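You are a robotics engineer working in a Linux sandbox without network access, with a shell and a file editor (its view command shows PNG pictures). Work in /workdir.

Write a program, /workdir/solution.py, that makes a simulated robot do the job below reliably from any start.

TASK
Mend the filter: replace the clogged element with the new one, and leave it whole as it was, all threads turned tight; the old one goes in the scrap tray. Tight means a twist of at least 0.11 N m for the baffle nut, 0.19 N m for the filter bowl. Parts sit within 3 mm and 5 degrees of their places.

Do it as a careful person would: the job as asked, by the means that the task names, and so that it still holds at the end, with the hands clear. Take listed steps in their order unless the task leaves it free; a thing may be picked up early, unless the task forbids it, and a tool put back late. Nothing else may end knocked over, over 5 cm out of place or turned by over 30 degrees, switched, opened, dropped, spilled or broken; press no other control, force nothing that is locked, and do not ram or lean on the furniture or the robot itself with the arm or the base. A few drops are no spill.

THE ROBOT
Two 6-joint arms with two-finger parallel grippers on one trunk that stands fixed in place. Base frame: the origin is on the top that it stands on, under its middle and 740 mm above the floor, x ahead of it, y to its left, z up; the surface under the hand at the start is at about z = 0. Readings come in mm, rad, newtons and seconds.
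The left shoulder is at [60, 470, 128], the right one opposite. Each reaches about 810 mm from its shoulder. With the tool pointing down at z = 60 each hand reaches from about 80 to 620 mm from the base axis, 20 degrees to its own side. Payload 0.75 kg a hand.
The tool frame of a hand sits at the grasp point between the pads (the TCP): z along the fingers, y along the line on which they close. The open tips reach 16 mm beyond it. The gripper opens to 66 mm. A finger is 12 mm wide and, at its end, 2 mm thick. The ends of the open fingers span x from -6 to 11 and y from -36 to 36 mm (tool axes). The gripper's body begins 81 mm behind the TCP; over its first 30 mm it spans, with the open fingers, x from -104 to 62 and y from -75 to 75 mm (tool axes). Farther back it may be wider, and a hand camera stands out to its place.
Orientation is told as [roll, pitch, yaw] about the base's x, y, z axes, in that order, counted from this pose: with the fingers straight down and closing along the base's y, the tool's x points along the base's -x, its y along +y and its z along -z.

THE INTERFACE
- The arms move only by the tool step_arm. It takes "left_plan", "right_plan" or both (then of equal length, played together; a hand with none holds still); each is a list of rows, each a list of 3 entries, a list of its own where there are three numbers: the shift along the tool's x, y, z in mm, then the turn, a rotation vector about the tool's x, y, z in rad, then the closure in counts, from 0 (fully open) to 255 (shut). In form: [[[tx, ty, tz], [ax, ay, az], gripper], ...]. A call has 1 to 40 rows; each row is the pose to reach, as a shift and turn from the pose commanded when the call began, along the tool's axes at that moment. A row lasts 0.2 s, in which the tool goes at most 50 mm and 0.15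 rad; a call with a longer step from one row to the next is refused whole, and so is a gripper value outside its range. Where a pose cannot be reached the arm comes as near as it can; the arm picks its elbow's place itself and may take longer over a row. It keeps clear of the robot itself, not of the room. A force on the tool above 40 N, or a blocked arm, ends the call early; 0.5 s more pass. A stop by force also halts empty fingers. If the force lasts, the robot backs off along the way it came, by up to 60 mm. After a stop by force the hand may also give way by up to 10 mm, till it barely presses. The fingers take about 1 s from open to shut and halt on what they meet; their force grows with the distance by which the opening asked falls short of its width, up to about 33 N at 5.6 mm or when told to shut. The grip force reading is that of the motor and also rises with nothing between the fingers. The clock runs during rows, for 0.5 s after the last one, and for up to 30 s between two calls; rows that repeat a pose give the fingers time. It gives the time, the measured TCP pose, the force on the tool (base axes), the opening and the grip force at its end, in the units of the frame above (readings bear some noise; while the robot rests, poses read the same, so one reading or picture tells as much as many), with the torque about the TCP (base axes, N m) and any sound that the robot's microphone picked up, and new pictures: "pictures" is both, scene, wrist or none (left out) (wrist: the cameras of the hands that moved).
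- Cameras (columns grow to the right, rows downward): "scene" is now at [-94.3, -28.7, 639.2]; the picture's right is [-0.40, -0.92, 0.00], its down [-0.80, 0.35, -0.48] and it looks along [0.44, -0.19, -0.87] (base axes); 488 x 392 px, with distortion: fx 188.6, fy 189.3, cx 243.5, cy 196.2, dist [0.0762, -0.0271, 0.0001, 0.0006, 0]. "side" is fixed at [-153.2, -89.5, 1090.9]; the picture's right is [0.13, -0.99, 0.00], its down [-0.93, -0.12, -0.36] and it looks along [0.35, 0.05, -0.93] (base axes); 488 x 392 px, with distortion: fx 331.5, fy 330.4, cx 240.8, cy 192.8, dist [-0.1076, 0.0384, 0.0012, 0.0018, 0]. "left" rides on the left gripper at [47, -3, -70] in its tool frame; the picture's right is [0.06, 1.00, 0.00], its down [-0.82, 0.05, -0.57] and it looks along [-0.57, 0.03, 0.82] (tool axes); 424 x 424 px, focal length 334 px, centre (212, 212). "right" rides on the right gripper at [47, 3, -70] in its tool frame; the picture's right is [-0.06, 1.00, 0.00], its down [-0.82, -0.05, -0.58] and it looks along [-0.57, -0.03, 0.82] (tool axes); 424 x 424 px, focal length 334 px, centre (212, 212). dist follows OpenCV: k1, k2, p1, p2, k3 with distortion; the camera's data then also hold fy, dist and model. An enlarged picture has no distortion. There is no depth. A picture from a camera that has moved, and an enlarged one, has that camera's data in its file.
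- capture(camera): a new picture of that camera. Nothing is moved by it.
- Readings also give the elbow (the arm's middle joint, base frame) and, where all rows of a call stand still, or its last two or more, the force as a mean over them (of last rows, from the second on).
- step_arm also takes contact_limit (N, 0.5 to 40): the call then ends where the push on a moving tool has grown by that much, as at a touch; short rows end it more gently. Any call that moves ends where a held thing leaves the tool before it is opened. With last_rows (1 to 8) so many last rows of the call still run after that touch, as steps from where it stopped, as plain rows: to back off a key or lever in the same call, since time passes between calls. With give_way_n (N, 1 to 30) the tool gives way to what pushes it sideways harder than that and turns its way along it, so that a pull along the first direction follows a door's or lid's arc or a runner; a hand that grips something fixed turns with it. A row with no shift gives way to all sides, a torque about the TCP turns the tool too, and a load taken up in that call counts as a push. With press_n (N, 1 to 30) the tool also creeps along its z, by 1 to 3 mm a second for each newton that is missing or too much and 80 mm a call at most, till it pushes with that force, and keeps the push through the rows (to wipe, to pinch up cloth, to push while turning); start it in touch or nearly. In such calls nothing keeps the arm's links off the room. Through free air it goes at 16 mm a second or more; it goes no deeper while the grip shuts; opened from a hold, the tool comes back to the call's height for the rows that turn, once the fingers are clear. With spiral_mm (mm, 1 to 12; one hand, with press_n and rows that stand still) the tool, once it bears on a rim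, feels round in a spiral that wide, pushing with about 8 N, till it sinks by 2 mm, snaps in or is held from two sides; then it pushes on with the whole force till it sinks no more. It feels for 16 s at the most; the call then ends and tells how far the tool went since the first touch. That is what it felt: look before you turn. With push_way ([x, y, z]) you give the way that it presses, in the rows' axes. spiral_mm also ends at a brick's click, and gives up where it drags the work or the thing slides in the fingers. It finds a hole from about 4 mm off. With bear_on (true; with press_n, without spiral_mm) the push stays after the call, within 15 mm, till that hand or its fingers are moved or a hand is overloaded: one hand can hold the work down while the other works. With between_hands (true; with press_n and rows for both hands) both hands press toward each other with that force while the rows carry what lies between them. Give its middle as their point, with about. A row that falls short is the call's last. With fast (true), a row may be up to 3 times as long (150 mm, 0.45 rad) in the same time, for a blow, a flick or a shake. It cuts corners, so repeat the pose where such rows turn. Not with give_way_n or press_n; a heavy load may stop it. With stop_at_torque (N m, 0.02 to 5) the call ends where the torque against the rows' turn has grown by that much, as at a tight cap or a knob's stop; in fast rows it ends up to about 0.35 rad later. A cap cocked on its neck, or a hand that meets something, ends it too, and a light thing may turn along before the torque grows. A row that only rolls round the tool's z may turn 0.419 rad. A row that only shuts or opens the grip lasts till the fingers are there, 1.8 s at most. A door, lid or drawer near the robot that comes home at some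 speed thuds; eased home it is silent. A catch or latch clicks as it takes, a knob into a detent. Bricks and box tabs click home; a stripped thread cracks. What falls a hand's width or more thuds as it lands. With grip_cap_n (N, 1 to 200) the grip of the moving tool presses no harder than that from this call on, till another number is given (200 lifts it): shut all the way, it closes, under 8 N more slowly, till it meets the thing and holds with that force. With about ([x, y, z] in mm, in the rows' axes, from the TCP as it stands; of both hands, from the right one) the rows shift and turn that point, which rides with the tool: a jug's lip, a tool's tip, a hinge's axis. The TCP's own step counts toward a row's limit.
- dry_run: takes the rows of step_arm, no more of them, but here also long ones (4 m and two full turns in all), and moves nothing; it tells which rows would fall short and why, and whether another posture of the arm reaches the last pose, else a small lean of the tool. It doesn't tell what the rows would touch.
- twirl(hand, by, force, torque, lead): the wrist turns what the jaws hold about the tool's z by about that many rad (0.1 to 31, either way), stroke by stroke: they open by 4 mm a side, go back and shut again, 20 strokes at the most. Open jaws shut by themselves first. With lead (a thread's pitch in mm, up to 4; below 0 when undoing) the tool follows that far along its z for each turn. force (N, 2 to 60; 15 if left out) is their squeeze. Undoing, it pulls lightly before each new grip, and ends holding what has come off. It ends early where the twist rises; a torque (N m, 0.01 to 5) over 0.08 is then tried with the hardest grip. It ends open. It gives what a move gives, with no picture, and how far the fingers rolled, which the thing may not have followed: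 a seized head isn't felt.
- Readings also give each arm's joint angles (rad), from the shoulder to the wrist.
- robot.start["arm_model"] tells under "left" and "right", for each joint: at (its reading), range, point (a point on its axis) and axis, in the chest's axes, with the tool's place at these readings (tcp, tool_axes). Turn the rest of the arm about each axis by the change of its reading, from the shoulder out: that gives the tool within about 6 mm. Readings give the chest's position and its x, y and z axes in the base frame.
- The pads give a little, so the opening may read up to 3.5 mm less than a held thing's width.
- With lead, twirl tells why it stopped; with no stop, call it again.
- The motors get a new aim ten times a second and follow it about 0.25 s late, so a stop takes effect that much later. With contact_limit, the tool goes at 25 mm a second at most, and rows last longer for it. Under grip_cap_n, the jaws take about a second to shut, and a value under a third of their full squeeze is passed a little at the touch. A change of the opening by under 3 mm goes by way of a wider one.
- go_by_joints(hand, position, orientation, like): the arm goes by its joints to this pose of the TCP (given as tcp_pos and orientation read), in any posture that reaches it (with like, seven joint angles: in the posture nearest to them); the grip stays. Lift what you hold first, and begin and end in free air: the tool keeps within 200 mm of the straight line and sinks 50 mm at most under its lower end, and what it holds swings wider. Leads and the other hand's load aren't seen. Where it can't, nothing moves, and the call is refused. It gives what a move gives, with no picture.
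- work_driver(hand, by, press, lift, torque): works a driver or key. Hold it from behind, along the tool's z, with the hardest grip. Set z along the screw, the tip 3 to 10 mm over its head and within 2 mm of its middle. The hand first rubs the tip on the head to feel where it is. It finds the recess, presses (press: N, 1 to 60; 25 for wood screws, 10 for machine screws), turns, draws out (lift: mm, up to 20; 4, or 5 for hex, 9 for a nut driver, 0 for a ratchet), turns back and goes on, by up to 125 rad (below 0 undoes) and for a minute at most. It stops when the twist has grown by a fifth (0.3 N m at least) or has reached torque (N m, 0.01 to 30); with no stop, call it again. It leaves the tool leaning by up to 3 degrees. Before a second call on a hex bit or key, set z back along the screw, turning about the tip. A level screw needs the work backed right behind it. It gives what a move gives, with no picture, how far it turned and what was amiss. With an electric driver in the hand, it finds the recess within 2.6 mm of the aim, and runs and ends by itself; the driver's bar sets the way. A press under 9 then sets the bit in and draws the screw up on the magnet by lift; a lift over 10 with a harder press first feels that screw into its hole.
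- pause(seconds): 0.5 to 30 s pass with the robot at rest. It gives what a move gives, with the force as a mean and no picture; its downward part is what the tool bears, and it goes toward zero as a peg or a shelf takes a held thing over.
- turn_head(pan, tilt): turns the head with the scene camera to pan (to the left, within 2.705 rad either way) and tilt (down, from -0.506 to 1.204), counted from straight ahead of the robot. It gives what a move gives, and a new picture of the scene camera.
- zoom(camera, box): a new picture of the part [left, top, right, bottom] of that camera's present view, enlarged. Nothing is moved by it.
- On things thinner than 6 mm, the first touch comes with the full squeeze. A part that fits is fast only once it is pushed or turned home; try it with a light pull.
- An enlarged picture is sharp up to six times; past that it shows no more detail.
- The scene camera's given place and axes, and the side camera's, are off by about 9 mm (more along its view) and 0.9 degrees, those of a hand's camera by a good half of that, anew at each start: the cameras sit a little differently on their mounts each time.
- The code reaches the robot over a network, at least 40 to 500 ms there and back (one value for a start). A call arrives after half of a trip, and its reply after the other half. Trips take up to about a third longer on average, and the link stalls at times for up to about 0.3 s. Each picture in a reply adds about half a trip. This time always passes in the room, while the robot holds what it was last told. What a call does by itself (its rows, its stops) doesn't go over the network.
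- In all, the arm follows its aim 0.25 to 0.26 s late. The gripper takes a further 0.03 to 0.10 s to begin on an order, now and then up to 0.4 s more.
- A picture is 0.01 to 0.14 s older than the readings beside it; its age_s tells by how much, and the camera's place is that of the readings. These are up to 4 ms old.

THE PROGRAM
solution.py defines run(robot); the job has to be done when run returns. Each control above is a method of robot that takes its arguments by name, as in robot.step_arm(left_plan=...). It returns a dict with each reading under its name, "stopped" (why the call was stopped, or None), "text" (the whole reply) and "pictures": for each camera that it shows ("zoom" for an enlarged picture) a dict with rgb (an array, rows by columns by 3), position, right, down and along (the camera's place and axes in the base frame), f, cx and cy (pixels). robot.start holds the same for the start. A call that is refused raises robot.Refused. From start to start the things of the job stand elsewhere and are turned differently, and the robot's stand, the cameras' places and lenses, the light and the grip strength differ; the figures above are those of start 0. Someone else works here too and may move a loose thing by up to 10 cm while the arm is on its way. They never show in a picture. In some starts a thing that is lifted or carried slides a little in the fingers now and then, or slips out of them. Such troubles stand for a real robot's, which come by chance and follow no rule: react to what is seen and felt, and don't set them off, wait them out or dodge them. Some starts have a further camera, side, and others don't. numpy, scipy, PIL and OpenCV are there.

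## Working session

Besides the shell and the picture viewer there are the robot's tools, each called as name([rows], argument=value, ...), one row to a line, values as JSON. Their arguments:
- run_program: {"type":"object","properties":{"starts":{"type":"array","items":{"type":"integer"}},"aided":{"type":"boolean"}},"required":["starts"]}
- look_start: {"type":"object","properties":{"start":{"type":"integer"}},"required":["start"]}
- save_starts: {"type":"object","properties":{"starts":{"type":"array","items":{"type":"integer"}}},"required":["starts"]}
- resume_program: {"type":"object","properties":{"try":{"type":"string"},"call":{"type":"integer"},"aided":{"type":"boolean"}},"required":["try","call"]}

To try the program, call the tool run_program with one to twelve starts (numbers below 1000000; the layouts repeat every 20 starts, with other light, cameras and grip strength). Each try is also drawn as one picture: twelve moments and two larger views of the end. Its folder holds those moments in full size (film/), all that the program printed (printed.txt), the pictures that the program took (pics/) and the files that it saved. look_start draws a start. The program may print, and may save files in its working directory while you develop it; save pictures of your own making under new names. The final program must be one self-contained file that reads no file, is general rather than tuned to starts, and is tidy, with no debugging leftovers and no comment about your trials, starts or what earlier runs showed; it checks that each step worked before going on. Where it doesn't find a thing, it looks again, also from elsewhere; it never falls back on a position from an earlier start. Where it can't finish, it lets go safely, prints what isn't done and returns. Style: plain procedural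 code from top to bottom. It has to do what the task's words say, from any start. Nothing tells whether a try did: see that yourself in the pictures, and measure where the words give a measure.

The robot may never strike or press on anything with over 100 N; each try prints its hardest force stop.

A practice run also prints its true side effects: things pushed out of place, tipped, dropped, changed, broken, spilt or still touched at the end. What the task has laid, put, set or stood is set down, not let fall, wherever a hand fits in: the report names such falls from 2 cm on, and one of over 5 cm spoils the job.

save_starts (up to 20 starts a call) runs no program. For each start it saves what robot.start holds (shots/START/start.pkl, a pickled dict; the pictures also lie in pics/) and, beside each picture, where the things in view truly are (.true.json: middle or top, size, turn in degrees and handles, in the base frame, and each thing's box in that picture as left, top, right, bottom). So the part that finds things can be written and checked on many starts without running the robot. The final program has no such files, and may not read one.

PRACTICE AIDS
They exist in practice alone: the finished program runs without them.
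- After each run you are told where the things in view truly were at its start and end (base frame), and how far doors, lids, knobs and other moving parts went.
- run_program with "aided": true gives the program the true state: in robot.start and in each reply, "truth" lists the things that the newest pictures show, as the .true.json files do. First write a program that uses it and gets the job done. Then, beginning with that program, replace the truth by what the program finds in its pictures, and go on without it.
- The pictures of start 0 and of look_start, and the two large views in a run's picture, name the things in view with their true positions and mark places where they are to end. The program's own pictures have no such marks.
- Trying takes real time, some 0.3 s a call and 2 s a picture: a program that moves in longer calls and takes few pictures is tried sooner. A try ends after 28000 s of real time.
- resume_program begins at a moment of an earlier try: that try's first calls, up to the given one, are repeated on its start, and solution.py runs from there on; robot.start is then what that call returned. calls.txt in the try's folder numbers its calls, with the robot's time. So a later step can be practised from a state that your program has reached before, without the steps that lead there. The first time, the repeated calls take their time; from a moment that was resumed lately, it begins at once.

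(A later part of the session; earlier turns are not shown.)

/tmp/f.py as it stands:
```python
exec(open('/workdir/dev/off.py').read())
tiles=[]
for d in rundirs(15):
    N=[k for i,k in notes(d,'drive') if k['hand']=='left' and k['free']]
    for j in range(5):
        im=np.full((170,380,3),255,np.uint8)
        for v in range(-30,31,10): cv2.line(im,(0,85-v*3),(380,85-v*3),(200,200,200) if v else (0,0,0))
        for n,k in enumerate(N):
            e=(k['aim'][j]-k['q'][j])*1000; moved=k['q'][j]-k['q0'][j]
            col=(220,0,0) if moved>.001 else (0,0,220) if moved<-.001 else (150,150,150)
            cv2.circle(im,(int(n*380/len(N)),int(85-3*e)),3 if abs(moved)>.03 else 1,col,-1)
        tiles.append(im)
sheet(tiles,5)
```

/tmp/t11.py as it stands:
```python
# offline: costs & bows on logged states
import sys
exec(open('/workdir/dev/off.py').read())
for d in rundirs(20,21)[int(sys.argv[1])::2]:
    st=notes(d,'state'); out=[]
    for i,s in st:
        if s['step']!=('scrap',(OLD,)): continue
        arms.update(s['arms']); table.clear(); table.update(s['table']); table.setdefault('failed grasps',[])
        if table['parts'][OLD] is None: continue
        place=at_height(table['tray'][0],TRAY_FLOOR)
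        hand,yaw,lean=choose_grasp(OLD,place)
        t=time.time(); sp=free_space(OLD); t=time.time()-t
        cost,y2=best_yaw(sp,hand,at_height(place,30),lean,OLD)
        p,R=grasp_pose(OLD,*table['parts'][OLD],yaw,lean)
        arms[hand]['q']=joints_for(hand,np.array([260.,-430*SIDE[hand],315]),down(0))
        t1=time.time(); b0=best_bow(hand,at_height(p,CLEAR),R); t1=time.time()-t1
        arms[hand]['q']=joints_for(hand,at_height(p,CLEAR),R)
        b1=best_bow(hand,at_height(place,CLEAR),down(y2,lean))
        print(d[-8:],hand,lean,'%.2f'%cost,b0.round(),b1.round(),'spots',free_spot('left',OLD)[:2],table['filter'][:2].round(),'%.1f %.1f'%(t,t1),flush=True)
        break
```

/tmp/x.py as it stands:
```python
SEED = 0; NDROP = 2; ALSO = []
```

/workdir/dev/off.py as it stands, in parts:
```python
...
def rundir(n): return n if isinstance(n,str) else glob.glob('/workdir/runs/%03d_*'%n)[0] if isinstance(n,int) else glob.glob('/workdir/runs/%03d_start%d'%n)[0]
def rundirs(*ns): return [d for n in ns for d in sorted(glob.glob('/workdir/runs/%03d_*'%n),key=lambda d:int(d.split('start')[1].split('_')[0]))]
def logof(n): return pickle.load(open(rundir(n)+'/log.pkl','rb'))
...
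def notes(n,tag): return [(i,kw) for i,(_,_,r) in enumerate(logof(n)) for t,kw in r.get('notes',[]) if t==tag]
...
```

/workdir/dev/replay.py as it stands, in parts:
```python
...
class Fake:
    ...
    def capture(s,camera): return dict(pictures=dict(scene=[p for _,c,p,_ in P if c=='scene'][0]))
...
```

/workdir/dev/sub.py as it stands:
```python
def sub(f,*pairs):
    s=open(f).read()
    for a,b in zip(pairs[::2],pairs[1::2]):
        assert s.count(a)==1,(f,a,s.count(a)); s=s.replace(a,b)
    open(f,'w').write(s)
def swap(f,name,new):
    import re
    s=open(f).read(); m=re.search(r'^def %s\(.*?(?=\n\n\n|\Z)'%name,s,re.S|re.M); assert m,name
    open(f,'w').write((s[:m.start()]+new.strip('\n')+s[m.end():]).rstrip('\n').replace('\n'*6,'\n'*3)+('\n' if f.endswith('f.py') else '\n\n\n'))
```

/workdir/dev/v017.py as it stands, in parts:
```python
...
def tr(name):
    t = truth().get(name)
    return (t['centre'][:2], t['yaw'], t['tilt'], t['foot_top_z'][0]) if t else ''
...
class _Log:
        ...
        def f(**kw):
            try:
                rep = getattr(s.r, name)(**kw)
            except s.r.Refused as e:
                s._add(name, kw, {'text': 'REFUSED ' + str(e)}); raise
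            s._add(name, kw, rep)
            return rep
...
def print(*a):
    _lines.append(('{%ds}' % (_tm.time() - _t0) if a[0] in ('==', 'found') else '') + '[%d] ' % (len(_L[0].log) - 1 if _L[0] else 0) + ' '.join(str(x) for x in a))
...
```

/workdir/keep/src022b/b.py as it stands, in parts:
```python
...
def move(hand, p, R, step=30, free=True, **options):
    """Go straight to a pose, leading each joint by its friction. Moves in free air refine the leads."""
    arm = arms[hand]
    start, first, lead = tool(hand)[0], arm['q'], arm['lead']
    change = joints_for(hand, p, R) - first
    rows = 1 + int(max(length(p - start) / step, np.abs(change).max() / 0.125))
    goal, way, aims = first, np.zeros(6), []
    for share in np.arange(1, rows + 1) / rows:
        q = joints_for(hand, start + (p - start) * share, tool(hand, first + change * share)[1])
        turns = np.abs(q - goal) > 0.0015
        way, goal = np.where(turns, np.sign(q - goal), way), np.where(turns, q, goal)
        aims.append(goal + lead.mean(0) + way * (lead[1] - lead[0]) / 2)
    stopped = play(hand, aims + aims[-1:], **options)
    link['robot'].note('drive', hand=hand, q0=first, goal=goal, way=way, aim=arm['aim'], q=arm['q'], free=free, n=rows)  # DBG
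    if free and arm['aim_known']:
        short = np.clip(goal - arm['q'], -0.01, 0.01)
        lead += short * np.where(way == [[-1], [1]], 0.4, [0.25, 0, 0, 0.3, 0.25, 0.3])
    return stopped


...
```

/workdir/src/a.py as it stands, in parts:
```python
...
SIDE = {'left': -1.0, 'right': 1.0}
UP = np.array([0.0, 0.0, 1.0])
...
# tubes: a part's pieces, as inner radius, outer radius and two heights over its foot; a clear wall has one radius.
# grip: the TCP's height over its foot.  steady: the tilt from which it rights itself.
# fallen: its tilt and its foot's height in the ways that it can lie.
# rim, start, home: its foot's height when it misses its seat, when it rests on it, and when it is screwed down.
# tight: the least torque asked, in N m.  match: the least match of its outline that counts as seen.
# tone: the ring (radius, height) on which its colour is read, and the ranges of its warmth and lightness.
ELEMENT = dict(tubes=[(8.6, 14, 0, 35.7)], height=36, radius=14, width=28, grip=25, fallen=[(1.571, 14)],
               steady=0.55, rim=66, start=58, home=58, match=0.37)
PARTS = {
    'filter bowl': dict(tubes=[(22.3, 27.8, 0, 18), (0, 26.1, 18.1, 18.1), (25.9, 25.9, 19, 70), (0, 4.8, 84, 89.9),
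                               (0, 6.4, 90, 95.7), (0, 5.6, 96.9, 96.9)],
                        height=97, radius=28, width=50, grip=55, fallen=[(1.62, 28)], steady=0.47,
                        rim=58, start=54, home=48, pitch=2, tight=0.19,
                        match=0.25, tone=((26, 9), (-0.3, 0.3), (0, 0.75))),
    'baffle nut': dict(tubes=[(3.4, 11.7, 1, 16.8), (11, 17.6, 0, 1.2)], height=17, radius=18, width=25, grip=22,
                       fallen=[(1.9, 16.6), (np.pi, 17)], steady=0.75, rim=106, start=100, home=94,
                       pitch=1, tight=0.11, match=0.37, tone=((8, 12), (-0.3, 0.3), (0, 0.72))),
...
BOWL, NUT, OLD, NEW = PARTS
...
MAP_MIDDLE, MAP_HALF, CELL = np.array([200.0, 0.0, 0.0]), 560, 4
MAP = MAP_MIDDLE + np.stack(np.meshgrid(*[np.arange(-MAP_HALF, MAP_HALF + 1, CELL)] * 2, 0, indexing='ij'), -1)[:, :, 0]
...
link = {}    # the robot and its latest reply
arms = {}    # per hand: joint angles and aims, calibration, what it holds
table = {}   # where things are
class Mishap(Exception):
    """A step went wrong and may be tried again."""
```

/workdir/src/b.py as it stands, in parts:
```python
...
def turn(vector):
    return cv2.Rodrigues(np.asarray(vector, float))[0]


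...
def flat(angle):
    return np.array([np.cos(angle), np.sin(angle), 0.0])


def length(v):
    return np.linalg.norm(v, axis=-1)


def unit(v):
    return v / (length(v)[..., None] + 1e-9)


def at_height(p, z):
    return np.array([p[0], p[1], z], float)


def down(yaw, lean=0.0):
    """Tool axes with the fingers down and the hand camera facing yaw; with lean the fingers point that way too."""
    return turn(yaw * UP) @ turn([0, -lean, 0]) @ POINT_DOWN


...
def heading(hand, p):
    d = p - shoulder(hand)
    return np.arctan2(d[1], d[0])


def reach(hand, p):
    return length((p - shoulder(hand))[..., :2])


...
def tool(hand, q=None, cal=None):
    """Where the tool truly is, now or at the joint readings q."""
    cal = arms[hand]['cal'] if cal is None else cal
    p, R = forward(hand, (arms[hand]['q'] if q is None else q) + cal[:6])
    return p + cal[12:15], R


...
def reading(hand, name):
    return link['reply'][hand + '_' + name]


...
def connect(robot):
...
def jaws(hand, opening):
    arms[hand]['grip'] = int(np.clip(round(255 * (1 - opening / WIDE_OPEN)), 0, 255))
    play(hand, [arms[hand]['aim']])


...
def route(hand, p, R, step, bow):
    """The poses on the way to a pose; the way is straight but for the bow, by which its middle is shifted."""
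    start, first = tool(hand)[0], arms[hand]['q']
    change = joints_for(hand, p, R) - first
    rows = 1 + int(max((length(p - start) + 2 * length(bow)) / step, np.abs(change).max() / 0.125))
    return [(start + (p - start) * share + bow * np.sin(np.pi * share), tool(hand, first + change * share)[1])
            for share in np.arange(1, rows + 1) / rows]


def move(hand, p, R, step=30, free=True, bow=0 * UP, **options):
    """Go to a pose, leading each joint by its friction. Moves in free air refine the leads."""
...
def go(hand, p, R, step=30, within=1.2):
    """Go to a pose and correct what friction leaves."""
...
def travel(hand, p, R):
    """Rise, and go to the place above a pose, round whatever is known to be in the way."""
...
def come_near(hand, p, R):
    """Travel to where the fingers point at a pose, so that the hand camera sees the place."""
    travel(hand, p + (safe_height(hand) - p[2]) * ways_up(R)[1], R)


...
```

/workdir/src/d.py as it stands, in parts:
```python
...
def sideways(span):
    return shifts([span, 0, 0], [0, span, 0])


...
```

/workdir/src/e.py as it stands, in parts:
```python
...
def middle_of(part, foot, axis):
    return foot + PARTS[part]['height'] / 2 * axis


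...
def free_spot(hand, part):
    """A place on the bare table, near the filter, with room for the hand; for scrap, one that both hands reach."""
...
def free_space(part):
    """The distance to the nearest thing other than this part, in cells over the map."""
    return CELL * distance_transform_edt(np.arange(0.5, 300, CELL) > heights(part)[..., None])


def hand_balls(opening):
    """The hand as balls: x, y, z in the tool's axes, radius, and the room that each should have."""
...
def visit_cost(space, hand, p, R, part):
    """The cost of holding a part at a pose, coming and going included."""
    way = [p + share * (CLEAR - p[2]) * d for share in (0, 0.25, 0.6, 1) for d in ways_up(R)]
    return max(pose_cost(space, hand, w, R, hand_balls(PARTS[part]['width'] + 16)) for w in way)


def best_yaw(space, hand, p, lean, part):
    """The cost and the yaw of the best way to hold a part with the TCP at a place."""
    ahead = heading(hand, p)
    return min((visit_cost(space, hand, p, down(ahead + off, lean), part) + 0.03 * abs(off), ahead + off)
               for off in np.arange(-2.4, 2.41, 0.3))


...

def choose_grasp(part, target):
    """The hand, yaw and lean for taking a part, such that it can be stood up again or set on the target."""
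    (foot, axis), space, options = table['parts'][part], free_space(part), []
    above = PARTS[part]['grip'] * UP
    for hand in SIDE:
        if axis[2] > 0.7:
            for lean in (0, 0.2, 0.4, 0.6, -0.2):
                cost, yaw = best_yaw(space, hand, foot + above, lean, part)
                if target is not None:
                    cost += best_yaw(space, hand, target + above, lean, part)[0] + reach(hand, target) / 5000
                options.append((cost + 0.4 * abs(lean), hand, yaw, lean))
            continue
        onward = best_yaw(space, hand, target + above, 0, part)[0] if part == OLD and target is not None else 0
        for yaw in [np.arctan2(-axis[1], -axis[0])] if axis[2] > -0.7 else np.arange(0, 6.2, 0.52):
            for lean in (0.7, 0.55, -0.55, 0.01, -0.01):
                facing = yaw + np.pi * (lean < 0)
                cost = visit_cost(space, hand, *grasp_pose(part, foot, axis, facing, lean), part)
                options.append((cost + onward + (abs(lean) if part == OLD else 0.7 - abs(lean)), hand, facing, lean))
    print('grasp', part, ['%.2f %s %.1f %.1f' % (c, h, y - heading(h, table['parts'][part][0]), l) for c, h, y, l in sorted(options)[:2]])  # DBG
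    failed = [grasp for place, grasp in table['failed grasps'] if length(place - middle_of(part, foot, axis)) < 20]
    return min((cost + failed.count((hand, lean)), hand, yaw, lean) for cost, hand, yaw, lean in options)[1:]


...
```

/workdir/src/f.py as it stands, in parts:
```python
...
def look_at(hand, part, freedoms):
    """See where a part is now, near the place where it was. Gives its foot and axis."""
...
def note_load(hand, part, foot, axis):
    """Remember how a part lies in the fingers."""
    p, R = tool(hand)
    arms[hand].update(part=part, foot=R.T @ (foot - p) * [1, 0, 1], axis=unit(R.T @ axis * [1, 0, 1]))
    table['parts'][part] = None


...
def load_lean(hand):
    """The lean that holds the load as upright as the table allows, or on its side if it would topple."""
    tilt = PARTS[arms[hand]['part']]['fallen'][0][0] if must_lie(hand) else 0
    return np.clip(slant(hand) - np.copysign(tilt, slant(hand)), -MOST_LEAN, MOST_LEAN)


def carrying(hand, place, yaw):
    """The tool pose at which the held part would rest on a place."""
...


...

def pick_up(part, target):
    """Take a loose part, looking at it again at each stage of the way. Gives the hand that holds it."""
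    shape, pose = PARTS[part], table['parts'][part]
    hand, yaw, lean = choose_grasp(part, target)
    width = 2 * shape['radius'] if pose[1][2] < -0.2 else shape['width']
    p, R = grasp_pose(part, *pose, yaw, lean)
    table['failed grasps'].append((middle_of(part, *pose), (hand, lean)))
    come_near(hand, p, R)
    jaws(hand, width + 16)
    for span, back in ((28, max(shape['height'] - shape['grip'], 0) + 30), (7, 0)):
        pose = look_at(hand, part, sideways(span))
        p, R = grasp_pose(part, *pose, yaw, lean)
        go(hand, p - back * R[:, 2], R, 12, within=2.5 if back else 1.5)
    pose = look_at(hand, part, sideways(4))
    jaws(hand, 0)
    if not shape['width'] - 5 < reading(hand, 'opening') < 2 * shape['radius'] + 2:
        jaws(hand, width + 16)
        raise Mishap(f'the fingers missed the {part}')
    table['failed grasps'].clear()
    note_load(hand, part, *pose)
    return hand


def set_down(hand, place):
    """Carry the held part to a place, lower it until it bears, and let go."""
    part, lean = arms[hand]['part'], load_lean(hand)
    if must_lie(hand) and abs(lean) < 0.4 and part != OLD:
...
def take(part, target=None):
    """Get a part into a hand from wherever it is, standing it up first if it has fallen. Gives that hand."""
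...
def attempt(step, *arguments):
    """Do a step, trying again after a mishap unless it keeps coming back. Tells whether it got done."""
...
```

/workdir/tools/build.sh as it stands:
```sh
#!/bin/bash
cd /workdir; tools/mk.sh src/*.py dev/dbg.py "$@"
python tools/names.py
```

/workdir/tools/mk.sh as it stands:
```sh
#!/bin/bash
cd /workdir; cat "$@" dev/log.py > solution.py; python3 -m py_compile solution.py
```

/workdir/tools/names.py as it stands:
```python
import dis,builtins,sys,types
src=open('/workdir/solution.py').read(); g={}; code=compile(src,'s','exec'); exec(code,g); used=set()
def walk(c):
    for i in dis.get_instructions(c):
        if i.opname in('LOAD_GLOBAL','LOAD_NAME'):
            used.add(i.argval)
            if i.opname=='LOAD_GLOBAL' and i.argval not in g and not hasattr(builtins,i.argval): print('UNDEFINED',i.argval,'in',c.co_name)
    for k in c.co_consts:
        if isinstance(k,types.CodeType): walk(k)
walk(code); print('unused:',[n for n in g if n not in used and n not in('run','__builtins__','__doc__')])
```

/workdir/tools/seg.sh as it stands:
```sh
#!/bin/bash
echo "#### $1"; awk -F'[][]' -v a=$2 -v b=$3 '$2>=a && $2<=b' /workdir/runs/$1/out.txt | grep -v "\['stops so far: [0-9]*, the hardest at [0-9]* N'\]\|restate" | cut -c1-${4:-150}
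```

```bash
cd /workdir; cat > /tmp/t14.py <<'EOF'
exec(open('/workdir/dev/off.py').read())
d=rundir((25,int(sys.argv[1]))); s=[s for i,s in notes(d,'state') if s['step']==('install',(BOWL,))][0]
arms.update(s['arms']); table.update(s['table']); table['parts'][BOWL]=None
for h in SIDE: arms[h]['cal'][:]=0
table['clutter'][length(MAP)<300]=0
sp=free_space(BOWL); B=hand_balls(66)
def gp(foot,axis,yaw,lean,roll,along):
    R=turn(roll*flat(yaw))@down(yaw,lean); return foot+along*axis-R@[3.6,0,16*abs(roll)],R
def room(p,R):
    M=p+B[:,:3]@R.T; r=np.hypot(np.maximum(length(M[:,:2])-56,0),np.maximum(M[:,2]-55,0))-B[:,3]
    return min(r.min(),(map_coordinates(sp,((M-MAP[0,0])/CELL).T,order=1,mode='nearest')-B[:,3]).min())
for ang in (-1.9,-1.1,0,0.8,1.3,2.0,2.6):
  for sg in (-1,1):
    row=[]
    for t in (9,38,65):
        a=sg*flat(ang+np.pi/2); axis=unit(a-0.05*UP); foot=(56+(28 if t<20 else 25))*flat(ang)-t*a+28*UP; y0=np.arctan2(-a[1],-a[0]); O=[]
        for h in SIDE:
            for along in (55,68,35,9):
                for lean in (0.7,0.55,-0.55,0.01,-0.01) if along>9 else (.01,-.01,.4,-.4):
                    for roll in (0,-.3,.3):
                        p,R=gp(foot,axis,y0+np.pi*(lean<0),lean,roll,along); O.append((visit_cost(sp,h,p,R,BOWL),along,lean,roll,room(p,R)))
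        o=min(o for o in O if o[1]==55 and o[3]==0); o2=min(o for o in O if o[3]==0); n=min(O)
        row.append('%4.1f(%3d) %4.1f(%3d) > %4.1f(%3d) %2d %4.1f %4.1f'%(o[0],o[4],o2[0],o2[4],n[0],n[4],*n[1:4]))
    print('%4.1f %2d'%(ang,sg),' | '.join(row))
EOF
python /tmp/t14.py 403
```

```text
-1.9 -1 11.0(-20) 10.0(-20) >  2.7( -5) 35 -0.0 -0.3 | 10.9(-20)  6.7(-20) >  2.9( -5)  9  0.0  0.3 | 10.6(-20)  1.1(  0) >  0.0( 11)  9  0.0  0.3
-1.9  1  0.6(  2)  0.0( 10) >  0.0( 12) 68  0.6 -0.3 |  6.1(-11)  4.0( -6) >  2.8( -5) 68 -0.6  0.3 |  7.9(-11)  7.0(-11) >  3.4( -5) 35 -0.0  0.3
-1.1 -1  0.3(  2)  0.0( 11) >  0.0( 11) 68 -0.6  0.0 |  6.5(-11)  3.8( -6) >  2.8( -5) 68 -0.6 -0.3 |  8.2(-11)  0.9(  2) >  0.1(  6)  9 -0.0 -0.3
-1.1  1  0.6(  2)  0.5(  6) >  0.0( 10) 68  0.7  0.3 |  6.3(-11)  4.0( -6) >  2.9( -5) 68 -0.6  0.3 |  8.4(-11)  1.2(  0) >  0.0( 11)  9  0.0 -0.3
 0.0 -1  1.9( -4)  0.5(  6) >  0.0( 12) 68 -0.6  0.3 |  6.4(-11)  6.4(-11) >  2.8( -5) 68  0.7  0.3 | 10.3(-15)  0.9(  2) >  0.1( 10)  9 -0.0 -0.3
 0.0  1  1.8( -4)  0.5(  6) >  0.0( 12) 68  0.7 -0.3 |  6.3(-11)  6.3(-11) >  2.7( -5) 68  0.7 -0.3 | 10.2(-15)  0.9(  2) >  0.2( 10)  9 -0.0  0.3
 0.8 -1  0.6(  2)  0.0( 10) >  0.0( 10) 68  0.6  0.0 |  6.3(-11)  4.3( -6) >  2.7( -5) 68 -0.0 -0.3 |  8.2(-11)  0.9(  2) >  0.0( 11)  9  0.0  0.3
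 0.8  1  0.6(  2)  0.0( 11) >  0.0( 11) 68 -0.6  0.0 |  6.3(-11)  4.2( -6) >  2.6( -5) 68 -0.0  0.3 |  8.1(-11)  0.9(  2) >  0.0( 11)  9  0.0 -0.3
 1.3 -1  0.5(  2)  0.0( 10) >  0.0( 10) 68  0.6  0.0 |  6.3(-11)  3.8( -6) >  2.6( -5) 68 -0.6 -0.3 |  7.9(-11)  2.1(-10) >  0.0( 11)  9  0.0  0.3
 1.3  1  0.9(  2)  0.4(  8) >  0.0( 12) 68  0.7 -0.3 |  6.7(-11)  4.2( -6) >  2.8( -5)  9  0.0 -0.3 |  8.1(-12)  0.9(  2) >  0.0( 11)  9  0.0 -0.3
 2.0 -1  0.4(  2)  0.0( 11) >  0.0( 11) 68 -0.6  0.0 |  6.4(-11)  3.7( -6) >  2.6( -5) 68 -0.0 -0.3 |  8.2(-11)  6.9(-11) >  4.4( -7) 35 -0.0 -0.3
 2.0  1 12.2(-20) 10.5(-20) >  3.3( -5) 35  0.0 -0.3 | 11.1(-20)  6.9(-20) >  2.7( -5)  9  0.0 -0.3 | 10.7(-20)  0.9(  2) >  0.0( 11)  9  0.0 -0.3
 2.6 -1  0.5(  2)  0.0( 11) >  0.0( 11) 68 -0.6  0.0 |  6.5(-11)  4.0( -6) >  4.0( -6) 68 -0.6  0.0 | 10.2(-14)  7.6(-11) >  5.9(-11) 55  0.6  0.3
 2.6  1  9.5(-16)  6.6(-16) >  6.2(-16) 68 -0.6  0.3 | 15.4(-24)  7.7(-20) >  7.0(-29)  9 -0.0  0.3 | 12.6(-20)  1.1(  2) >  1.1(  2)  9  0.0  0.0
```

```bash
cd /workdir; cat > /tmp/ed.py <<'EOF'
exec(open('/workdir/dev/sub.py').read())
swap('src/e.py','grasp_pose','''
def grasp_pose(part, foot, axis, yaw, lean, roll, hold):
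    """The tool pose for taking a part at hold mm from its foot. Over a lying part the hand may roll to a side."""
    if axis[2] > 0.7:
        return foot + hold * axis, down(yaw, lean)
    if axis[2] > -0.7:
        yaw += (np.arctan2(axis[1], axis[0]) - yaw + np.pi / 2) % np.pi - np.pi / 2
    R = turn(roll * flat(yaw)) @ down(yaw, lean)
    return foot + hold * axis - R @ [3.6, 0, max(25 - PARTS[part]['width'] / 2, 16 * abs(roll))], R


def standing_grasps(space, hand, part, target):
    """The cost, yaw, lean, roll and hold of each way to take a standing part and to set it on the target."""
    foot, hold = table['parts'][part][0], PARTS[part]['grip']
    for lean in (0, 0.2, 0.4, 0.6, -0.2):
        cost, yaw = best_yaw(space, hand, foot + hold * UP, lean, part)
        if target is not None:
            cost += best_yaw(space, hand, target + hold * UP, lean, part)[0] + reach(hand, target) / 5000
        yield cost + 0.4 * abs(lean), yaw, lean, 0, hold


def fallen_grasps(space, hand, part, target):
    """The same for a fallen part. A leaning hand can stand it up; scrap may stay on its side."""
    (foot, axis), holds = table['parts'][part], PARTS[part]['holds']
    if axis[2] > -0.7:
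        ways = [(np.arctan2(-axis[1], -axis[0]), roll, hold) for roll in (0, -0.3, 0.3) for hold in holds]
    else:
        ways = [(yaw, 0, 0) for yaw in np.arange(0, 6.2, 0.52)]
    onward = best_yaw(space, hand, target + 25 * UP, 0, part)[0] if part == OLD else 0
    for yaw, roll, hold in ways:
        for lean in (0.01, -0.01) if 0 < hold < 10 else (0.7, 0.55, -0.55, 0.01, -0.01):
            grasp = yaw + np.pi * (lean < 0), lean, roll, hold
            cost = visit_cost(space, hand, *grasp_pose(part, foot, axis, *grasp), part)
            cost += abs(roll) + abs(hold - holds[0]) / 50 + (onward + abs(lean) if part == OLD else 0.7 - abs(lean))
            yield cost, *grasp
''')
swap('src/e.py','choose_grasp','''
def choose_grasp(part, target):
    """The hand, yaw, lean, roll and hold for taking a part, unlike those that have failed at this place."""
    space, middle = free_space(part), middle_of(part, *table['parts'][part])
    grasps = standing_grasps if table['parts'][part][1][2] > 0.7 else fallen_grasps
    failed = [choice for place, choice in table['failed grasps'] if length(place - middle) < 20]
    options = []
    for hand in SIDE:
        for cost, *grasp in grasps(space, hand, part, target):
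            likeness = sum(new == old for choice in failed for new, old in zip((hand, *grasp), choice))
            options.append((cost + 0.6 * likeness, hand, *grasp))
    print('grasp', part, ['%.2f %s %.1f %.2f %.1f %d' % (c, h, y - heading(h, middle), *l) for c, h, y, *l in sorted(options)[:2]])  # DBG
    return min(options)[1:]
''')
swap('src/f.py','pick_up','''
def pick_up(part, target):
    """Take a loose part, looking at it again at each stage of the way. Gives the hand that holds it."""
    shape, pose = PARTS[part], table['parts'][part]
    hand, *grasp = choice = choose_grasp(part, target)
    table['failed grasps'].append((middle_of(part, *pose), choice))
    width = 2 * shape['radius'] if pose[1][2] < -0.2 else shape['width']
    p, R = grasp_pose(part, *pose, *grasp)
    foot_x = (pose[0] - p) @ R[:, 0]
    aside = foot_x * R[:, 0] if foot_x > 38 else 0 * UP   # without it the foot would be behind the hand camera
    come_near(hand, p + aside, R)
    jaws(hand, width + 16)
    p, R = grasp_pose(part, *look_at(hand, part, sideways(28)), *grasp)
    go(hand, p + aside - (max(shape['height'] - shape['grip'], 0) + 30) * R[:, 2], R, 12, within=2.5)
    pose = look_at(hand, part, sideways(7))
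    go(hand, *grasp_pose(part, *pose, *grasp), 12, within=1.5)
    if not aside.any():
        pose = look_at(hand, part, sideways(4))
    jaws(hand, 0)
    if not shape['width'] - 5 < reading(hand, 'opening') < 2 * shape['radius'] + 2:
        jaws(hand, width + 16)
        raise Mishap(f'the fingers missed the {part}')
    table['failed grasps'].clear()
    note_load(hand, part, *pose)
    return hand
''')
sub('src/a.py',
"# grip: the TCP's height over its foot.  steady: the tilt from which it rights itself.\n# fallen: its tilt and its foot's height in the ways that it can lie.\n",
"# grip: the TCP's height over its foot.  holds: how far from its foot it may be taken when it lies, best first.\n# fallen: its tilt and its foot's height in the ways that it can lie.  steady: the tilt from which it rights itself.\n",
'''width=28, grip=25, fallen=[(1.571, 14)],
               steady''','''width=28, grip=25, holds=[23],
               fallen=[(1.571, 14)], steady''',
'''grip=55, fallen=[(1.62, 28)], steady=0.47,''','''grip=55, holds=[55, 64, 9], fallen=[(1.62, 28)], steady=0.47,''',
'''                       fallen=[(1.9, 16.6)''','''                       holds=[11], fallen=[(1.9, 16.6)''')
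EOF
python /tmp/ed.py; awk 'length>120 && !/# DBG/' src/*.py; python tools/calls.py 024_start326 152 160 | cut -c1-250;  python tools/calls.py 024_start326 247 250 | cut -c1-250; python - <<'EOF'
exec(open('/workdir/dev/off.py').read())
L=logof((24,326)); print([l for l in L[154][2]['text'].split('\n') if 'reach' in l]); 
import collections
print(collections.Counter(r['text'][:90] for d in rundirs(17,18,19,20,21,22,24,25,26) for n,k,r in logof(d) if r['text'].startswith('REFUSED')))
EOF
```

```text
152 l 12 g 0 [-8.8,91.6,83.1] yaw -0.654 F [-0.5,0.4,1.8] Tz 0.12 op 65.9 0.1  
153 capture {'camera': 'left'} 
154 l 8 g 0 [2.7,82.1,67.1] yaw -0.654 F [-0.6,-0.8,2.4] Tz 0.1 op 65.9 0.1  
155 go_by_joints {'hand': 'left','position': [2.699999999999932,82.10000000000007,67.09999999999997],'orientation': [0.011999999999999622,-0.6999999999999998,-0.6539999999999995],'like': [2.047,0.202,0,2.056,-0.878,0.972,1.946]} 
156 l 6 g 0 [3,82.9,65.5] yaw -0.655 F [-0.3,0.3,2.1] Tz 0.02 op 65.9 0.0  
157 go_by_joints {'hand': 'left','position': [2.9999999999999574,82.89999999999998,65.50000000000009],'orientation': [0.014999999999999958,-0.6979999999999998,-0.6549999999999998],'like': [2.047,0.204,0,2.056,-0.878,0.972,1.948]} 
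158 l 6 g 0 [3.4,83.8,63.9] yaw -0.658 F [-0.6,-0.4,1.4] Tz 0.12 op 65.9 0.1  
159 go_by_joints {'hand': 'left','position': [3.4000000000000057,83.79999999999994,63.900000000000006],'orientation': [0.020999999999999963,-0.6959999999999998,-0.6579999999999999],'like': [2.047,0.206,0,2.059,-0.878,0.97,1.95]} 
160 l 13 g 0 [3.4,82.9,177.9] yaw -0.665 F [-0.8,-0.8,-2.5] Tz -0.14 op 65.9 0.1  
247 capture {'camera': 'left'} 
248 l 8 g 0 [9.4,79.1,67.6] yaw -0.649 F [0,-0.8,1.5] Tz 0.12 op 65.9 0.2  
249 go_by_joints {'hand': 'left','position': [9.399999999999935,79.10000000000014,67.60000000000008],'orientation': [0.010000000000000175,-0.5459999999999998,-0.649],'like': [1.957,0.18,0,2.011,-0.679,0.93,1.721]} 
250 l 13 g 0 [8.6,79.3,178.6] yaw -0.649 F [0.8,-0.5,-2.4] Tz -0.11 op 65.9 0.0  
["left hand out of reach, approached as far as the arm can: row 3 (row 3: the arm would meet the robot's body; short by 9.0 mm and 0.0 rad)"]
Counter({'REFUSED it found no way there; nothing moved': 12, 'REFUSED row 7 steps farther than a row can; nothing moved': 3, 'REFUSED row 21 steps farther than a row can; nothing moved': 1})
```

```bash
cd /workdir; grep -l "steps farther" runs/0*/out.txt; grep -h "steps farther" runs/02*/out.txt; cat > dev/loop.py <<'EOF'
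def throw(part, rng):
    hand = take(part, at_height(table['filter'], PARTS[part]['start']))
    spot = free_spot(hand, part); s = rng.uniform(0, 0.75)
    where = spot + s * (table['filter'] - spot)
    yaw = best_yaw(free_space(part), hand, at_height(where, 150), load_lean(hand), part)[1] + rng.uniform(-.5, .5)
    travel(hand, *carrying(hand, where, yaw))
    if s < 0.3: move(hand, at_height(tool(hand)[0], 130), down(yaw, rng.choice([-.35, .5])))
    arms[hand]['part'] = None; jaws(hand, 62); link['robot'].pause(seconds=2); link['robot'].capture(camera='scene'); print('DROP ->', tr(part)); jaws(hand, 0)
def run(robot):
    connect(robot); rng = np.random.default_rng(int(abs(robot.start['right_tcp_pos'][0]) * 10) + SEED); n = 0
    for s in [(survey,), (calibrate, 'right'), (calibrate, 'left'), (map_table,), (lay_aside, BOWL)]: attempt(*s)
    for part in LOOP:
        attempt(throw, part, rng)
        if not attempt(lay_aside, part): break
        n += 1
    print('recovered', n, 'of', len(LOOP))
EOF
echo "SEED = 0; LOOP = [BOWL] * 3" > /tmp/x.py; tools/build.sh dev/loop.py /tmp/x.py; cat > /tmp/t15.py <<'EOF'
exec(open('/workdir/dev/off.py').read())
d=rundir((25,403)); s=[s for i,s in notes(d,'state') if s['step']==('install',(BOWL,))][0]
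arms.update(s['arms']); table.update(s['table'])
print(choose_grasp(BOWL,table['filter']+54*UP))
for part,z,ax in((BOWL,28,[-.79,.61,-.05]),(NUT,17,[0,0,-1]),(OLD,14,[1,0,0])):
    table['parts'][part]=(np.array([77,35,z]),np.array(ax)); t=time.time(); c=choose_grasp(part,table['tray'][0]); print(c,grasp_pose(part,*table['parts'][part],*c[1:])[0],time.time()-t); table['parts'][part]=None
EOF
python /tmp/t15.py
```

```text
runs/008_start0/out.txt
runs/012_start0/out.txt
runs/018_start1/out.txt
runs/024_start300/out.txt
[337] Mishap: row 21 steps farther than a row can; nothing moved.
unused: []
('left', np.float64(-1.0106705281156658), 0, 0, 55)
('left', np.float64(-0.6575282448374484), 0.7, -0.3, 55) [34.36 70.16 30.97] 1.3118393421173096
('left', np.float64(3.12), 0.7, 0, 0) [82.3  34.89 28.88] 0.4856696128845215
('right', np.float64(6.283185307179586), -0.01, 0, 23) [103.71  35.    24.96] 0.4469935894012451
```

```bash
cd /workdir; cat > /tmp/ed.py <<'EOF'
exec(open('/workdir/dev/sub.py').read())
sub('src/b.py','''    return [(start + (p - start) * share + bow * np.sin(np.pi * share), tool(hand, first + change * share)[1])
            for share in np.arange(1, rows + 1) / rows]
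''','''    for share in np.arange(1, rows + 1) / rows:
        place = start + (p - start) * share + bow * np.sin(np.pi * share)
        swung, axes = tool(hand, first + change * share)   # the wrist's joints turn evenly
        yield place, turn((heading(hand, place) - heading(hand, swung)) * UP) @ axes
''')
EOF
python /tmp/ed.py; tools/build.sh dev/loop.py /tmp/x.py; python /tmp/t11.py 0 | head -2
```

```text
unused: []
Traceback (most recent call last):
  File "/tmp/t11.py", line 11, in <module>
    hand,yaw,lean=choose_grasp(OLD,place)
    ^^^^^^^^^^^^^
ValueError: too many values to unpack (expected 3)
```

run_program(starts=[419,314,326,345,347,349,353,358], aided=true)

```text
start 419: the program ran to its end; ended at 716 s after 372 calls; force stops 0; side effects: af bowl was dropped, not set down; picture: runs/027_start419/film.png
truly, at the start (base frame, mm): new element middle [176.0, 140.0, 18.0], turned 46.0 degrees; baffle nut middle [164.0, 0.0, 102.0], turned -90.0 degrees; filter bowl middle [164.0, 0.0, 97.0], turned -90.0 degrees; clogged element middle [164.0, 0.0, 76.0], turned -90.0 degrees; scrap tray top [115.0, -166.0, 4.0], turned -68.0 degrees; leaflet middle [354.0, -32.0, 133.0], turned -95.0 degrees; scrap tray middle [115.0, -166.0, 15.0], turned -68.0 degrees
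truly, at the end (base frame, mm): new element middle [176.0, 140.0, 18.0], turned 46.0 degrees; baffle nut middle [164.0, 0.0, 102.0], turned -90.0 degrees; filter bowl middle [38.0, 157.0, 49.0], turned -48.0 degrees; clogged element middle [164.0, 0.0, 76.0], turned -90.0 degrees; scrap tray top [115.0, -166.0, 4.0], turned -68.0 degrees; scrap tray middle [115.0, -166.0, 15.0], turned -68.0 degrees; leaflet middle [354.0, -32.0, 133.0], turned -95.0 degrees
[372] recovered 3 of 3

start 314: the program ran to its end; ended at 714 s after 365 calls; force stops 0; side effects: none; picture: runs/027_start314/film.png
truly, at the start (base frame, mm): new element middle [120.0, 171.0, 18.0], turned 155.0 degrees; baffle nut middle [214.0, 50.0, 102.0], turned -90.0 degrees; filter bowl middle [214.0, 50.0, 97.0], turned -90.0 degrees; clogged element middle [214.0, 50.0, 76.0], turned -90.0 degrees; scrap tray top [145.0, -203.0, 4.0], turned -89.0 degrees; leaflet middle [388.0, -10.0, 133.0], turned -92.0 degrees; scrap tray middle [145.0, -203.0, 15.0], turned -89.0 degrees
truly, at the end (base frame, mm): new element middle [120.0, 171.0, 18.0], turned 155.0 degrees; baffle nut middle [214.0, 50.0, 102.0], turned -90.0 degrees; filter bowl middle [-15.0, 161.0, 49.0], turned -154.0 degrees; clogged element middle [214.0, 50.0, 76.0], turned -90.0 degrees; scrap tray top [145.0, -203.0, 4.0], turned -89.0 degrees; scrap tray middle [145.0, -203.0, 15.0], turned -89.0 degrees; leaflet middle [388.0, -10.0, 133.0], turned -92.0 degrees
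[365] recovered 3 of 3

start 326: the program ran to its end; ended at 442 s after 267 calls; force stops 0; side effects: none; picture: runs/027_start326/film.png
truly, at the start (base frame, mm): new element middle [236.0, 188.0, 18.0], turned -132.0 degrees; baffle nut middle [164.0, 100.0, 102.0], turned -90.0 degrees; filter bowl middle [164.0, 100.0, 97.0], turned -90.0 degrees; clogged element middle [164.0, 100.0, 76.0], turned -90.0 degrees; scrap tray top [203.0, -96.0, 4.0], turned -102.0 degrees; leaflet middle [478.0, 28.0, 133.0], turned -88.0 degrees; leaflet holder middle [479.0, 640.0, 107.0], turned -90.0 degrees
truly, at the end (base frame, mm): new element middle [236.0, 188.0, 18.0], turned -132.0 degrees; baffle nut middle [164.0, 100.0, 102.0], turned -90.0 degrees; filter bowl middle [8.0, 166.0, 49.0], turned -144.0 degrees; clogged element middle [164.0, 100.0, 76.0], turned -90.0 degrees; scrap tray top [203.0, -96.0, 4.0], turned -102.0 degrees; scrap tray middle [203.0, -96.0, 15.0], turned -102.0 degrees
[267] recovered 3 of 3

start 345: the program ran to its end; ended at 829 s after 416 calls; force stops 0; side effects: none; picture: runs/027_start345/film.png
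truly, at the start (base frame, mm): new element middle [103.0, 216.0, 18.0], turned 40.0 degrees; baffle nut middle [214.0, 50.0, 102.0], turned -90.0 degrees; filter bowl middle [214.0, 50.0, 97.0], turned -90.0 degrees; clogged element middle [214.0, 50.0, 76.0], turned -90.0 degrees; scrap tray top [175.0, -211.0, 4.0], turned -117.0 degrees; leaflet middle [391.0, 152.0, 133.0], turned -91.0 degrees; scrap tray middle [175.0, -211.0, 15.0], turned -117.0 degrees
truly, at the end (base frame, mm): new element middle [126.0, 288.0, 18.0], turned 73.0 degrees; baffle nut middle [214.0, 50.0, 102.0], turned -90.0 degrees; filter bowl middle [66.0, 158.0, 49.0], turned 104.0 degrees; clogged element middle [214.0, 50.0, 76.0], turned -90.0 degrees; scrap tray top [175.0, -211.0, 4.0], turned -117.0 degrees; leaflet middle [391.0, 152.0, 133.0], turned -91.0 degrees; scrap tray middle [175.0, -211.0, 15.0], turned -117.0 degrees
[416] recovered 3 of 3

start 347: the program ran to its end; ended at 804 s after 430 calls; force stops 0; side effects: none; picture: runs/027_start347/film.png
truly, at the start (base frame, mm): new element middle [215.0, 288.0, 18.0], turned 112.0 degrees; baffle nut middle [214.0, 50.0, 102.0], turned -90.0 degrees; filter bowl middle [214.0, 50.0, 97.0], turned -90.0 degrees; clogged element middle [214.0, 50.0, 76.0], turned -90.0 degrees; scrap tray top [216.0, -198.0, 4.0], turned -91.0 degrees; leaflet middle [412.0, 125.0, 133.0], turned -94.0 degrees; scrap tray middle [216.0, -198.0, 15.0], turned -91.0 degrees
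truly, at the end (base frame, mm): new element middle [215.0, 288.0, 18.0], turned 112.0 degrees; baffle nut middle [214.0, 50.0, 102.0], turned -90.0 degrees; filter bowl middle [47.0, -156.0, 49.0], turned -156.0 degrees; clogged element middle [214.0, 50.0, 76.0], turned -90.0 degrees; scrap tray top [216.0, -198.0, 4.0], turned -91.0 degrees; scrap tray middle [216.0, -198.0, 15.0], turned -91.0 degrees; leaflet holder middle [529.0, 590.0, 107.0], turned -90.0 degrees; leaflet middle [412.0, 125.0, 133.0], turned -94.0 degrees
[430] recovered 3 of 3

start 349: the program ran to its end; ended at 594 s after 326 calls; force stops 0; side effects: none; picture: runs/027_start349/film.png
truly, at the start (base frame, mm): new element middle [332.0, 8.0, 18.0], turned 41.0 degrees; baffle nut middle [264.0, 0.0, 102.0], turned -90.0 degrees; filter bowl middle [264.0, 0.0, 97.0], turned -90.0 degrees; clogged element middle [264.0, 0.0, 76.0], turned -90.0 degrees; scrap tray top [357.0, -202.0, 4.0], turned -85.0 degrees; scrap tray middle [357.0, -202.0, 15.0], turned -85.0 degrees; leaflet middle [538.0, 133.0, 133.0], turned -77.0 degrees
truly, at the end (base frame, mm): new element middle [332.0, 8.0, 18.0], turned 41.0 degrees; baffle nut middle [264.0, 0.0, 102.0], turned -90.0 degrees; filter bowl middle [273.0, 171.0, 49.0], turned 124.0 degrees; clogged element middle [264.0, 0.0, 76.0], turned -90.0 degrees; scrap tray top [357.0, -202.0, 4.0], turned -85.0 degrees; leaflet middle [538.0, 133.0, 133.0], turned -77.0 degrees; scrap tray middle [357.0, -202.0, 15.0], turned -85.0 degrees
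[326] recovered 3 of 3

start 353: the program ran to its end; ended at 687 s after 230 calls; force stops 0; side effects: af bowl on the floor; picture: runs/027_start353/film.png
truly, at the start (base frame, mm): new element middle [184.0, 29.0, 18.0], turned -113.0 degrees; baffle nut middle [164.0, -50.0, 102.0], turned -90.0 degrees; filter bowl middle [164.0, -50.0, 97.0], turned -90.0 degrees; clogged element middle [164.0, -50.0, 76.0], turned -90.0 degrees; scrap tray top [155.0, -203.0, 4.0], turned -83.0 degrees; leaflet holder middle [479.0, 490.0, 107.0], turned -90.0 degrees; scrap tray middle [155.0, -203.0, 15.0], turned -83.0 degrees; leaflet middle [373.0, 49.0, 133.0], turned -101.0 degrees
truly, at the end (base frame, mm): new element middle [184.0, 29.0, 18.0], turned -113.0 degrees; baffle nut middle [164.0, -50.0, 102.0], turned -90.0 degrees; filter bowl middle [-740.0, -67.0, -713.0], turned 92.0 degrees; clogged element middle [164.0, -50.0, 76.0], turned -90.0 degrees; scrap tray top [155.0, -203.0, 4.0], turned -83.0 degrees; scrap tray middle [155.0, -203.0, 15.0], turned -83.0 degrees; leaflet middle [373.0, 49.0, 133.0], turned -101.0 degrees; leaflet holder middle [479.0, 490.0, 107.0], turned -90.0 degrees
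[230] recovered 0 of 3

start 358: the program ran to its end; ended at 875 s after 397 calls; force stops 0; side effects: none; picture: runs/027_start358/film.png
truly, at the start (base frame, mm): new element middle [225.0, 200.0, 18.0], turned -154.0 degrees; baffle nut middle [264.0, 100.0, 102.0], turned -90.0 degrees; filter bowl middle [264.0, 100.0, 97.0], turned -90.0 degrees; clogged element middle [264.0, 100.0, 76.0], turned -90.0 degrees; scrap tray top [137.0, -101.0, 4.0], turned -118.0 degrees; leaflet middle [456.0, 30.0, 133.0], turned -87.0 degrees
truly, at the end (base frame, mm): new element middle [225.0, 200.0, 18.0], turned -154.0 degrees; baffle nut middle [264.0, 100.0, 102.0], turned -90.0 degrees; filter bowl middle [103.0, 127.0, 49.0], turned -66.0 degrees; clogged element middle [264.0, 100.0, 76.0], turned -90.0 degrees; scrap tray top [137.0, -101.0, 4.0], turned -118.0 degrees; scrap tray middle [137.0, -101.0, 15.0], turned -118.0 degrees; leaflet middle [456.0, 30.0, 133.0], turned -87.0 degrees
[397] recovered 3 of 3
```

```bash
cd /workdir; for s in 419 314 326 345 347 349 353 358; do echo "# $s"; grep -E "DROP|grasp|Mishap|found|>> .*(reach|force)|go: off" runs/027_start$s/out.txt | grep -v "0.0 55'.*0.[24]0 0.0 55" | sed -E "s/filter bowl //; s/Mishap: the //; s/', '.*'\]//; s/is no longer at.*/gone/" | cut -c1-75 | paste -sd'|' ; done
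```

```text
# 419
[136] DROP -> ([40.0, 161.0], -140.0, 93, -15.0)|{309s}[157] found ['0.52 err [-2.4 -0.2 -1.8] tilt 93|[157] grasp ['0.00 left 0.9 0.70 0.0 55|[220] DROP -> ([-89.0, 321.0], 27.0, 93, -14.0)|{548s}[242] found ['0.50'] err [-5.7 -0.7 -1.3] tilt 93|[242] grasp ['0.00 left 4.5 0.70 0.0 55|[305] DROP -> ([62.0, 153.0], 115.0, 93, -4.0)|{766s}[326] found ['0.51 err [-2.3 -0.3 -1.6] tilt 93|[326] grasp ['0.00 left 0.5 0.70 0.0 55
# 314
[135] DROP -> ([239.0, 230.0], -41.0, 0, 0.0)|{182s}[145] found ['0.56'] err [ 0.7  4.8 -0.5] tilt 0|[184] DROP -> ([12.0, 99.0], -93.0, 93, -14.0)|{403s}[207] found ['0.46'] err [-3.6 -0.4 -1.4] tilt 93|[207] grasp ['0.49 left 1.6 0.70 -0.3 55|[271] DROP -> ([317.0, 264.0], -96.0, 93, -14.0)|{647s}[295] found ['0.56 err [ 4.   8.3 -1.7] tilt 93|[295] grasp ['0.92 left 3.5 0.01 0.0 55|[319] grasp ['0.00 left 1.0 0.70 0.0 55
# 326
[133]    >> ["left hand out of reach, approached as far as the arm can: row|[136] DROP -> ([19.0, 181.0], -98.0, 0, 0.0)|{170s}[149] found ['0.51'] err [ 1.6  0.7 -0.5] tilt 0|[187] DROP -> ([44.0, 109.0], -99.0, 0, 0.0)|{246s}[198] found ['0.54'] err [ 0.1  1.5 -0.5] tilt 0|[235] DROP -> ([60.0, 147.0], -134.0, 0, 0.0)|{322s}[244] found ['0.51 err [ 0.4  0.4 -0.5] tilt 0
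# 345
[85] go: off left [-0.45 -0.19 -2.57] 1.2 False|[143] DROP -> ([107.0, 121.0], -143.0, 93, -14.0)|{751s}[178] found ['0.45 err [-1.6 -0.4 -1.5] tilt 93|[178] grasp ['0.08 left 0.5 0.70 0.0 55|[240] DROP -> ([79.0, 196.0], -162.0, 93, -13.0)|{887s}[261] found ['0.50 err [-4.3  1.7 -1.4] tilt 93|[261] grasp ['0.14 left 0.2 0.70 0.0 55|[322] DROP -> ([97.0, 86.0], 166.0, 93, -12.0)|{1016s}[344] found ['0.46 err [-2.5  0.9 -1.3] tilt 93|[344] grasp ['0.69 left 2.8 0.01 0.0 55|[369] grasp ['0.00 left 0.4 0.70 0.0 55
# 347
[138] DROP -> ([109.0, 79.0], 21.0, 93, -14.0)|{218s}[162] found ['0.53 err [ 1.9 -2.1 -1.3] tilt 93|[162] grasp ['0.74 left 6.5 -0.01 0.0 55|[186] grasp ['0.00 left 1.8 0.70 0.0 55|[247] DROP -> ([128.0, 201.0], 164.0, 93, -15.0)|{561s}[270] found ['0.55 err [-0.7 -4.5 -1.4] tilt 93|[270] grasp ['0.69 left -0.4 0.01 0.0 55|[295] grasp ['0.00 left 1.3 0.70 0.0 55|[358] DROP -> ([93.0, 107.0], 83.0, 93, -4.0)|{799s}[382] found ['0.50'] err [ 2.3 -3.  -1.4] tilt 93|[382] grasp ['0.32 right 0.5 0.55 0.0 55
# 349
[138] DROP -> ([275.0, 134.0], -67.0, 0, 0.0)|{182s}[147] found ['0.57'] err [-0.5  3.7 -0.5] tilt 0|[184] DROP -> ([345.0, 262.0], -110.0, 93, -14.0)|{311s}[207] found ['0.50 err [-1.9  7.  -1.1] tilt 93|[207] grasp ['0.70 left 3.5 0.01 0.0 55|[231] grasp ['0.00 left 1.0 0.70 0.0 55|[294] DROP -> ([213.0, 105.0], 111.0, 0, 0.0)|{571s}[303] found ['0.54'] err [-2.1  3.  -0.5] tilt 0
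# 353
[132] DROP -> ([-740.0, -67.0], 92.0, 93, -755.0)|[166] is not in view.|[198] is not in view.|[230] is not in view.
# 358
[137] DROP -> ([177.0, 120.0], -93.0, 101, -17.0)|{702s}[172] found ['0.41 err [ 2.7 -0.1 -2.4] tilt 101|[172] grasp ['0.23 left 1.3 0.55 0.0 55|[196] grasp ['0.00 left 0.3 0.70 0.0 55|[256] DROP -> ([69.0, 112.0], 89.0, 93, -6.0)|{1109s}[291] found ['0.44 err [ 3.9 -0.9 -1.5] tilt 93|[291] grasp ['0.43 left 1.6 0.70 -0.3 55|[350] DROP -> ([132.0, 129.0], -84.0, 0, 0.0)|{1194s}[359] found ['0.54 err [ 2.7 -0.9 -0.5] tilt 0|[365] gone|{1207s}[372] found ['0.58'] err [ 3.9  0.5 -0.5] tilt 0|[372] grasp ['0.01 left -0.3 0.00 0.0 55
```

```bash
cd /workdir; grep -E "heard|down|DROP" runs/027_start419/out.txt | cut -c1-120; tools/seg.sh 027_start419 340 380 130; grep -h "af .* drop" -r runs/0*/*.txt | head; ls runs/027_start419
```

```text
[118] down p [-122.3  160.3   55.2] Fz 8.9 Tz 0.03 op 49.2 25.6 
[134]    >> ['heard: thud']
[136] DROP -> ([40.0, 161.0], -140.0, 93, -15.0)
[178] down p [-133.3  165.9   58.1] Fz 8.9 Tz 0.03 op 48.6 25.8 
[202] down p [-121.9  160.1   54.8] Fz 12.1 Tz 0.03 op 48.7 25.6 
[218]    >> ['heard: thud']
[220] DROP -> ([-89.0, 321.0], 27.0, 93, -14.0)
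[264] down p [-133.   165.4   56. ] Fz 9.8 Tz -0.01 op 48.9 26.3 
[287] down p [-122.6  160.6   54.1] Fz 9.3 Tz 0.06 op 48.5 26.1 
[303]    >> ['heard: thud']
[305] DROP -> ([62.0, 153.0], 115.0, 93, -4.0)
[345] down p [-132.1  164.9   55.6] Fz 8.3 Tz -0.01 op 48.5 25.3 
[368] down p [-122.4  160.5   53.9] Fz 12.2 Tz 0.02 op 48.5 26.1 
#### 027_start419
[340] load 0.47 [-37.77  -0.    30.83] tilt 44.9 err [2.5 3.5 1.4] tilt 15
[345] down p [-132.1  164.9   55.6] Fz 8.3 Tz -0.01 op 48.5 25.3 
[349] see filter bowl 0.55 [ 23.31 153.76   0.  ] err [ 3.3  2.9 -0.5] tilt 0
[349] grasp filter bowl ['0.01 left 0.3 0.00 0.0 55', '0.08 left -0.0 0.20 0.0 55']
[353] see filter bowl 0.48 [ 23.31 153.38   0.  ] err [ 3.3  2.5 -0.5] tilt 0
[355] see filter bowl 0.50 [ 23.31 153.84   0.  ] err [ 3.3  2.9 -0.5] tilt 0
[357] see filter bowl 0.48 [ 23.67 153.62   0.  ] err [ 3.7  2.7 -0.5] tilt 0
[361] load 0.59 [-0.41  0.   53.36] tilt 0.0 err [2.4 2.9 0.2] tilt 0
[363] load 0.59 [-0.36 -0.   53.56] tilt -0.1 err [3.5 2.4 0.5] tilt 0
[368] down p [-122.4  160.5   53.9] Fz 12.2 Tz 0.02 op 48.5 26.1 
[372] see filter bowl 0.48 [ 27.23 157.1    0.  ] err [ 3.3  3.2 -0.5] tilt 0
[372] recovered 3 of 3
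calls.txt
film
film.png
log.pkl
out.txt
pics
printed.txt
solution.py
```

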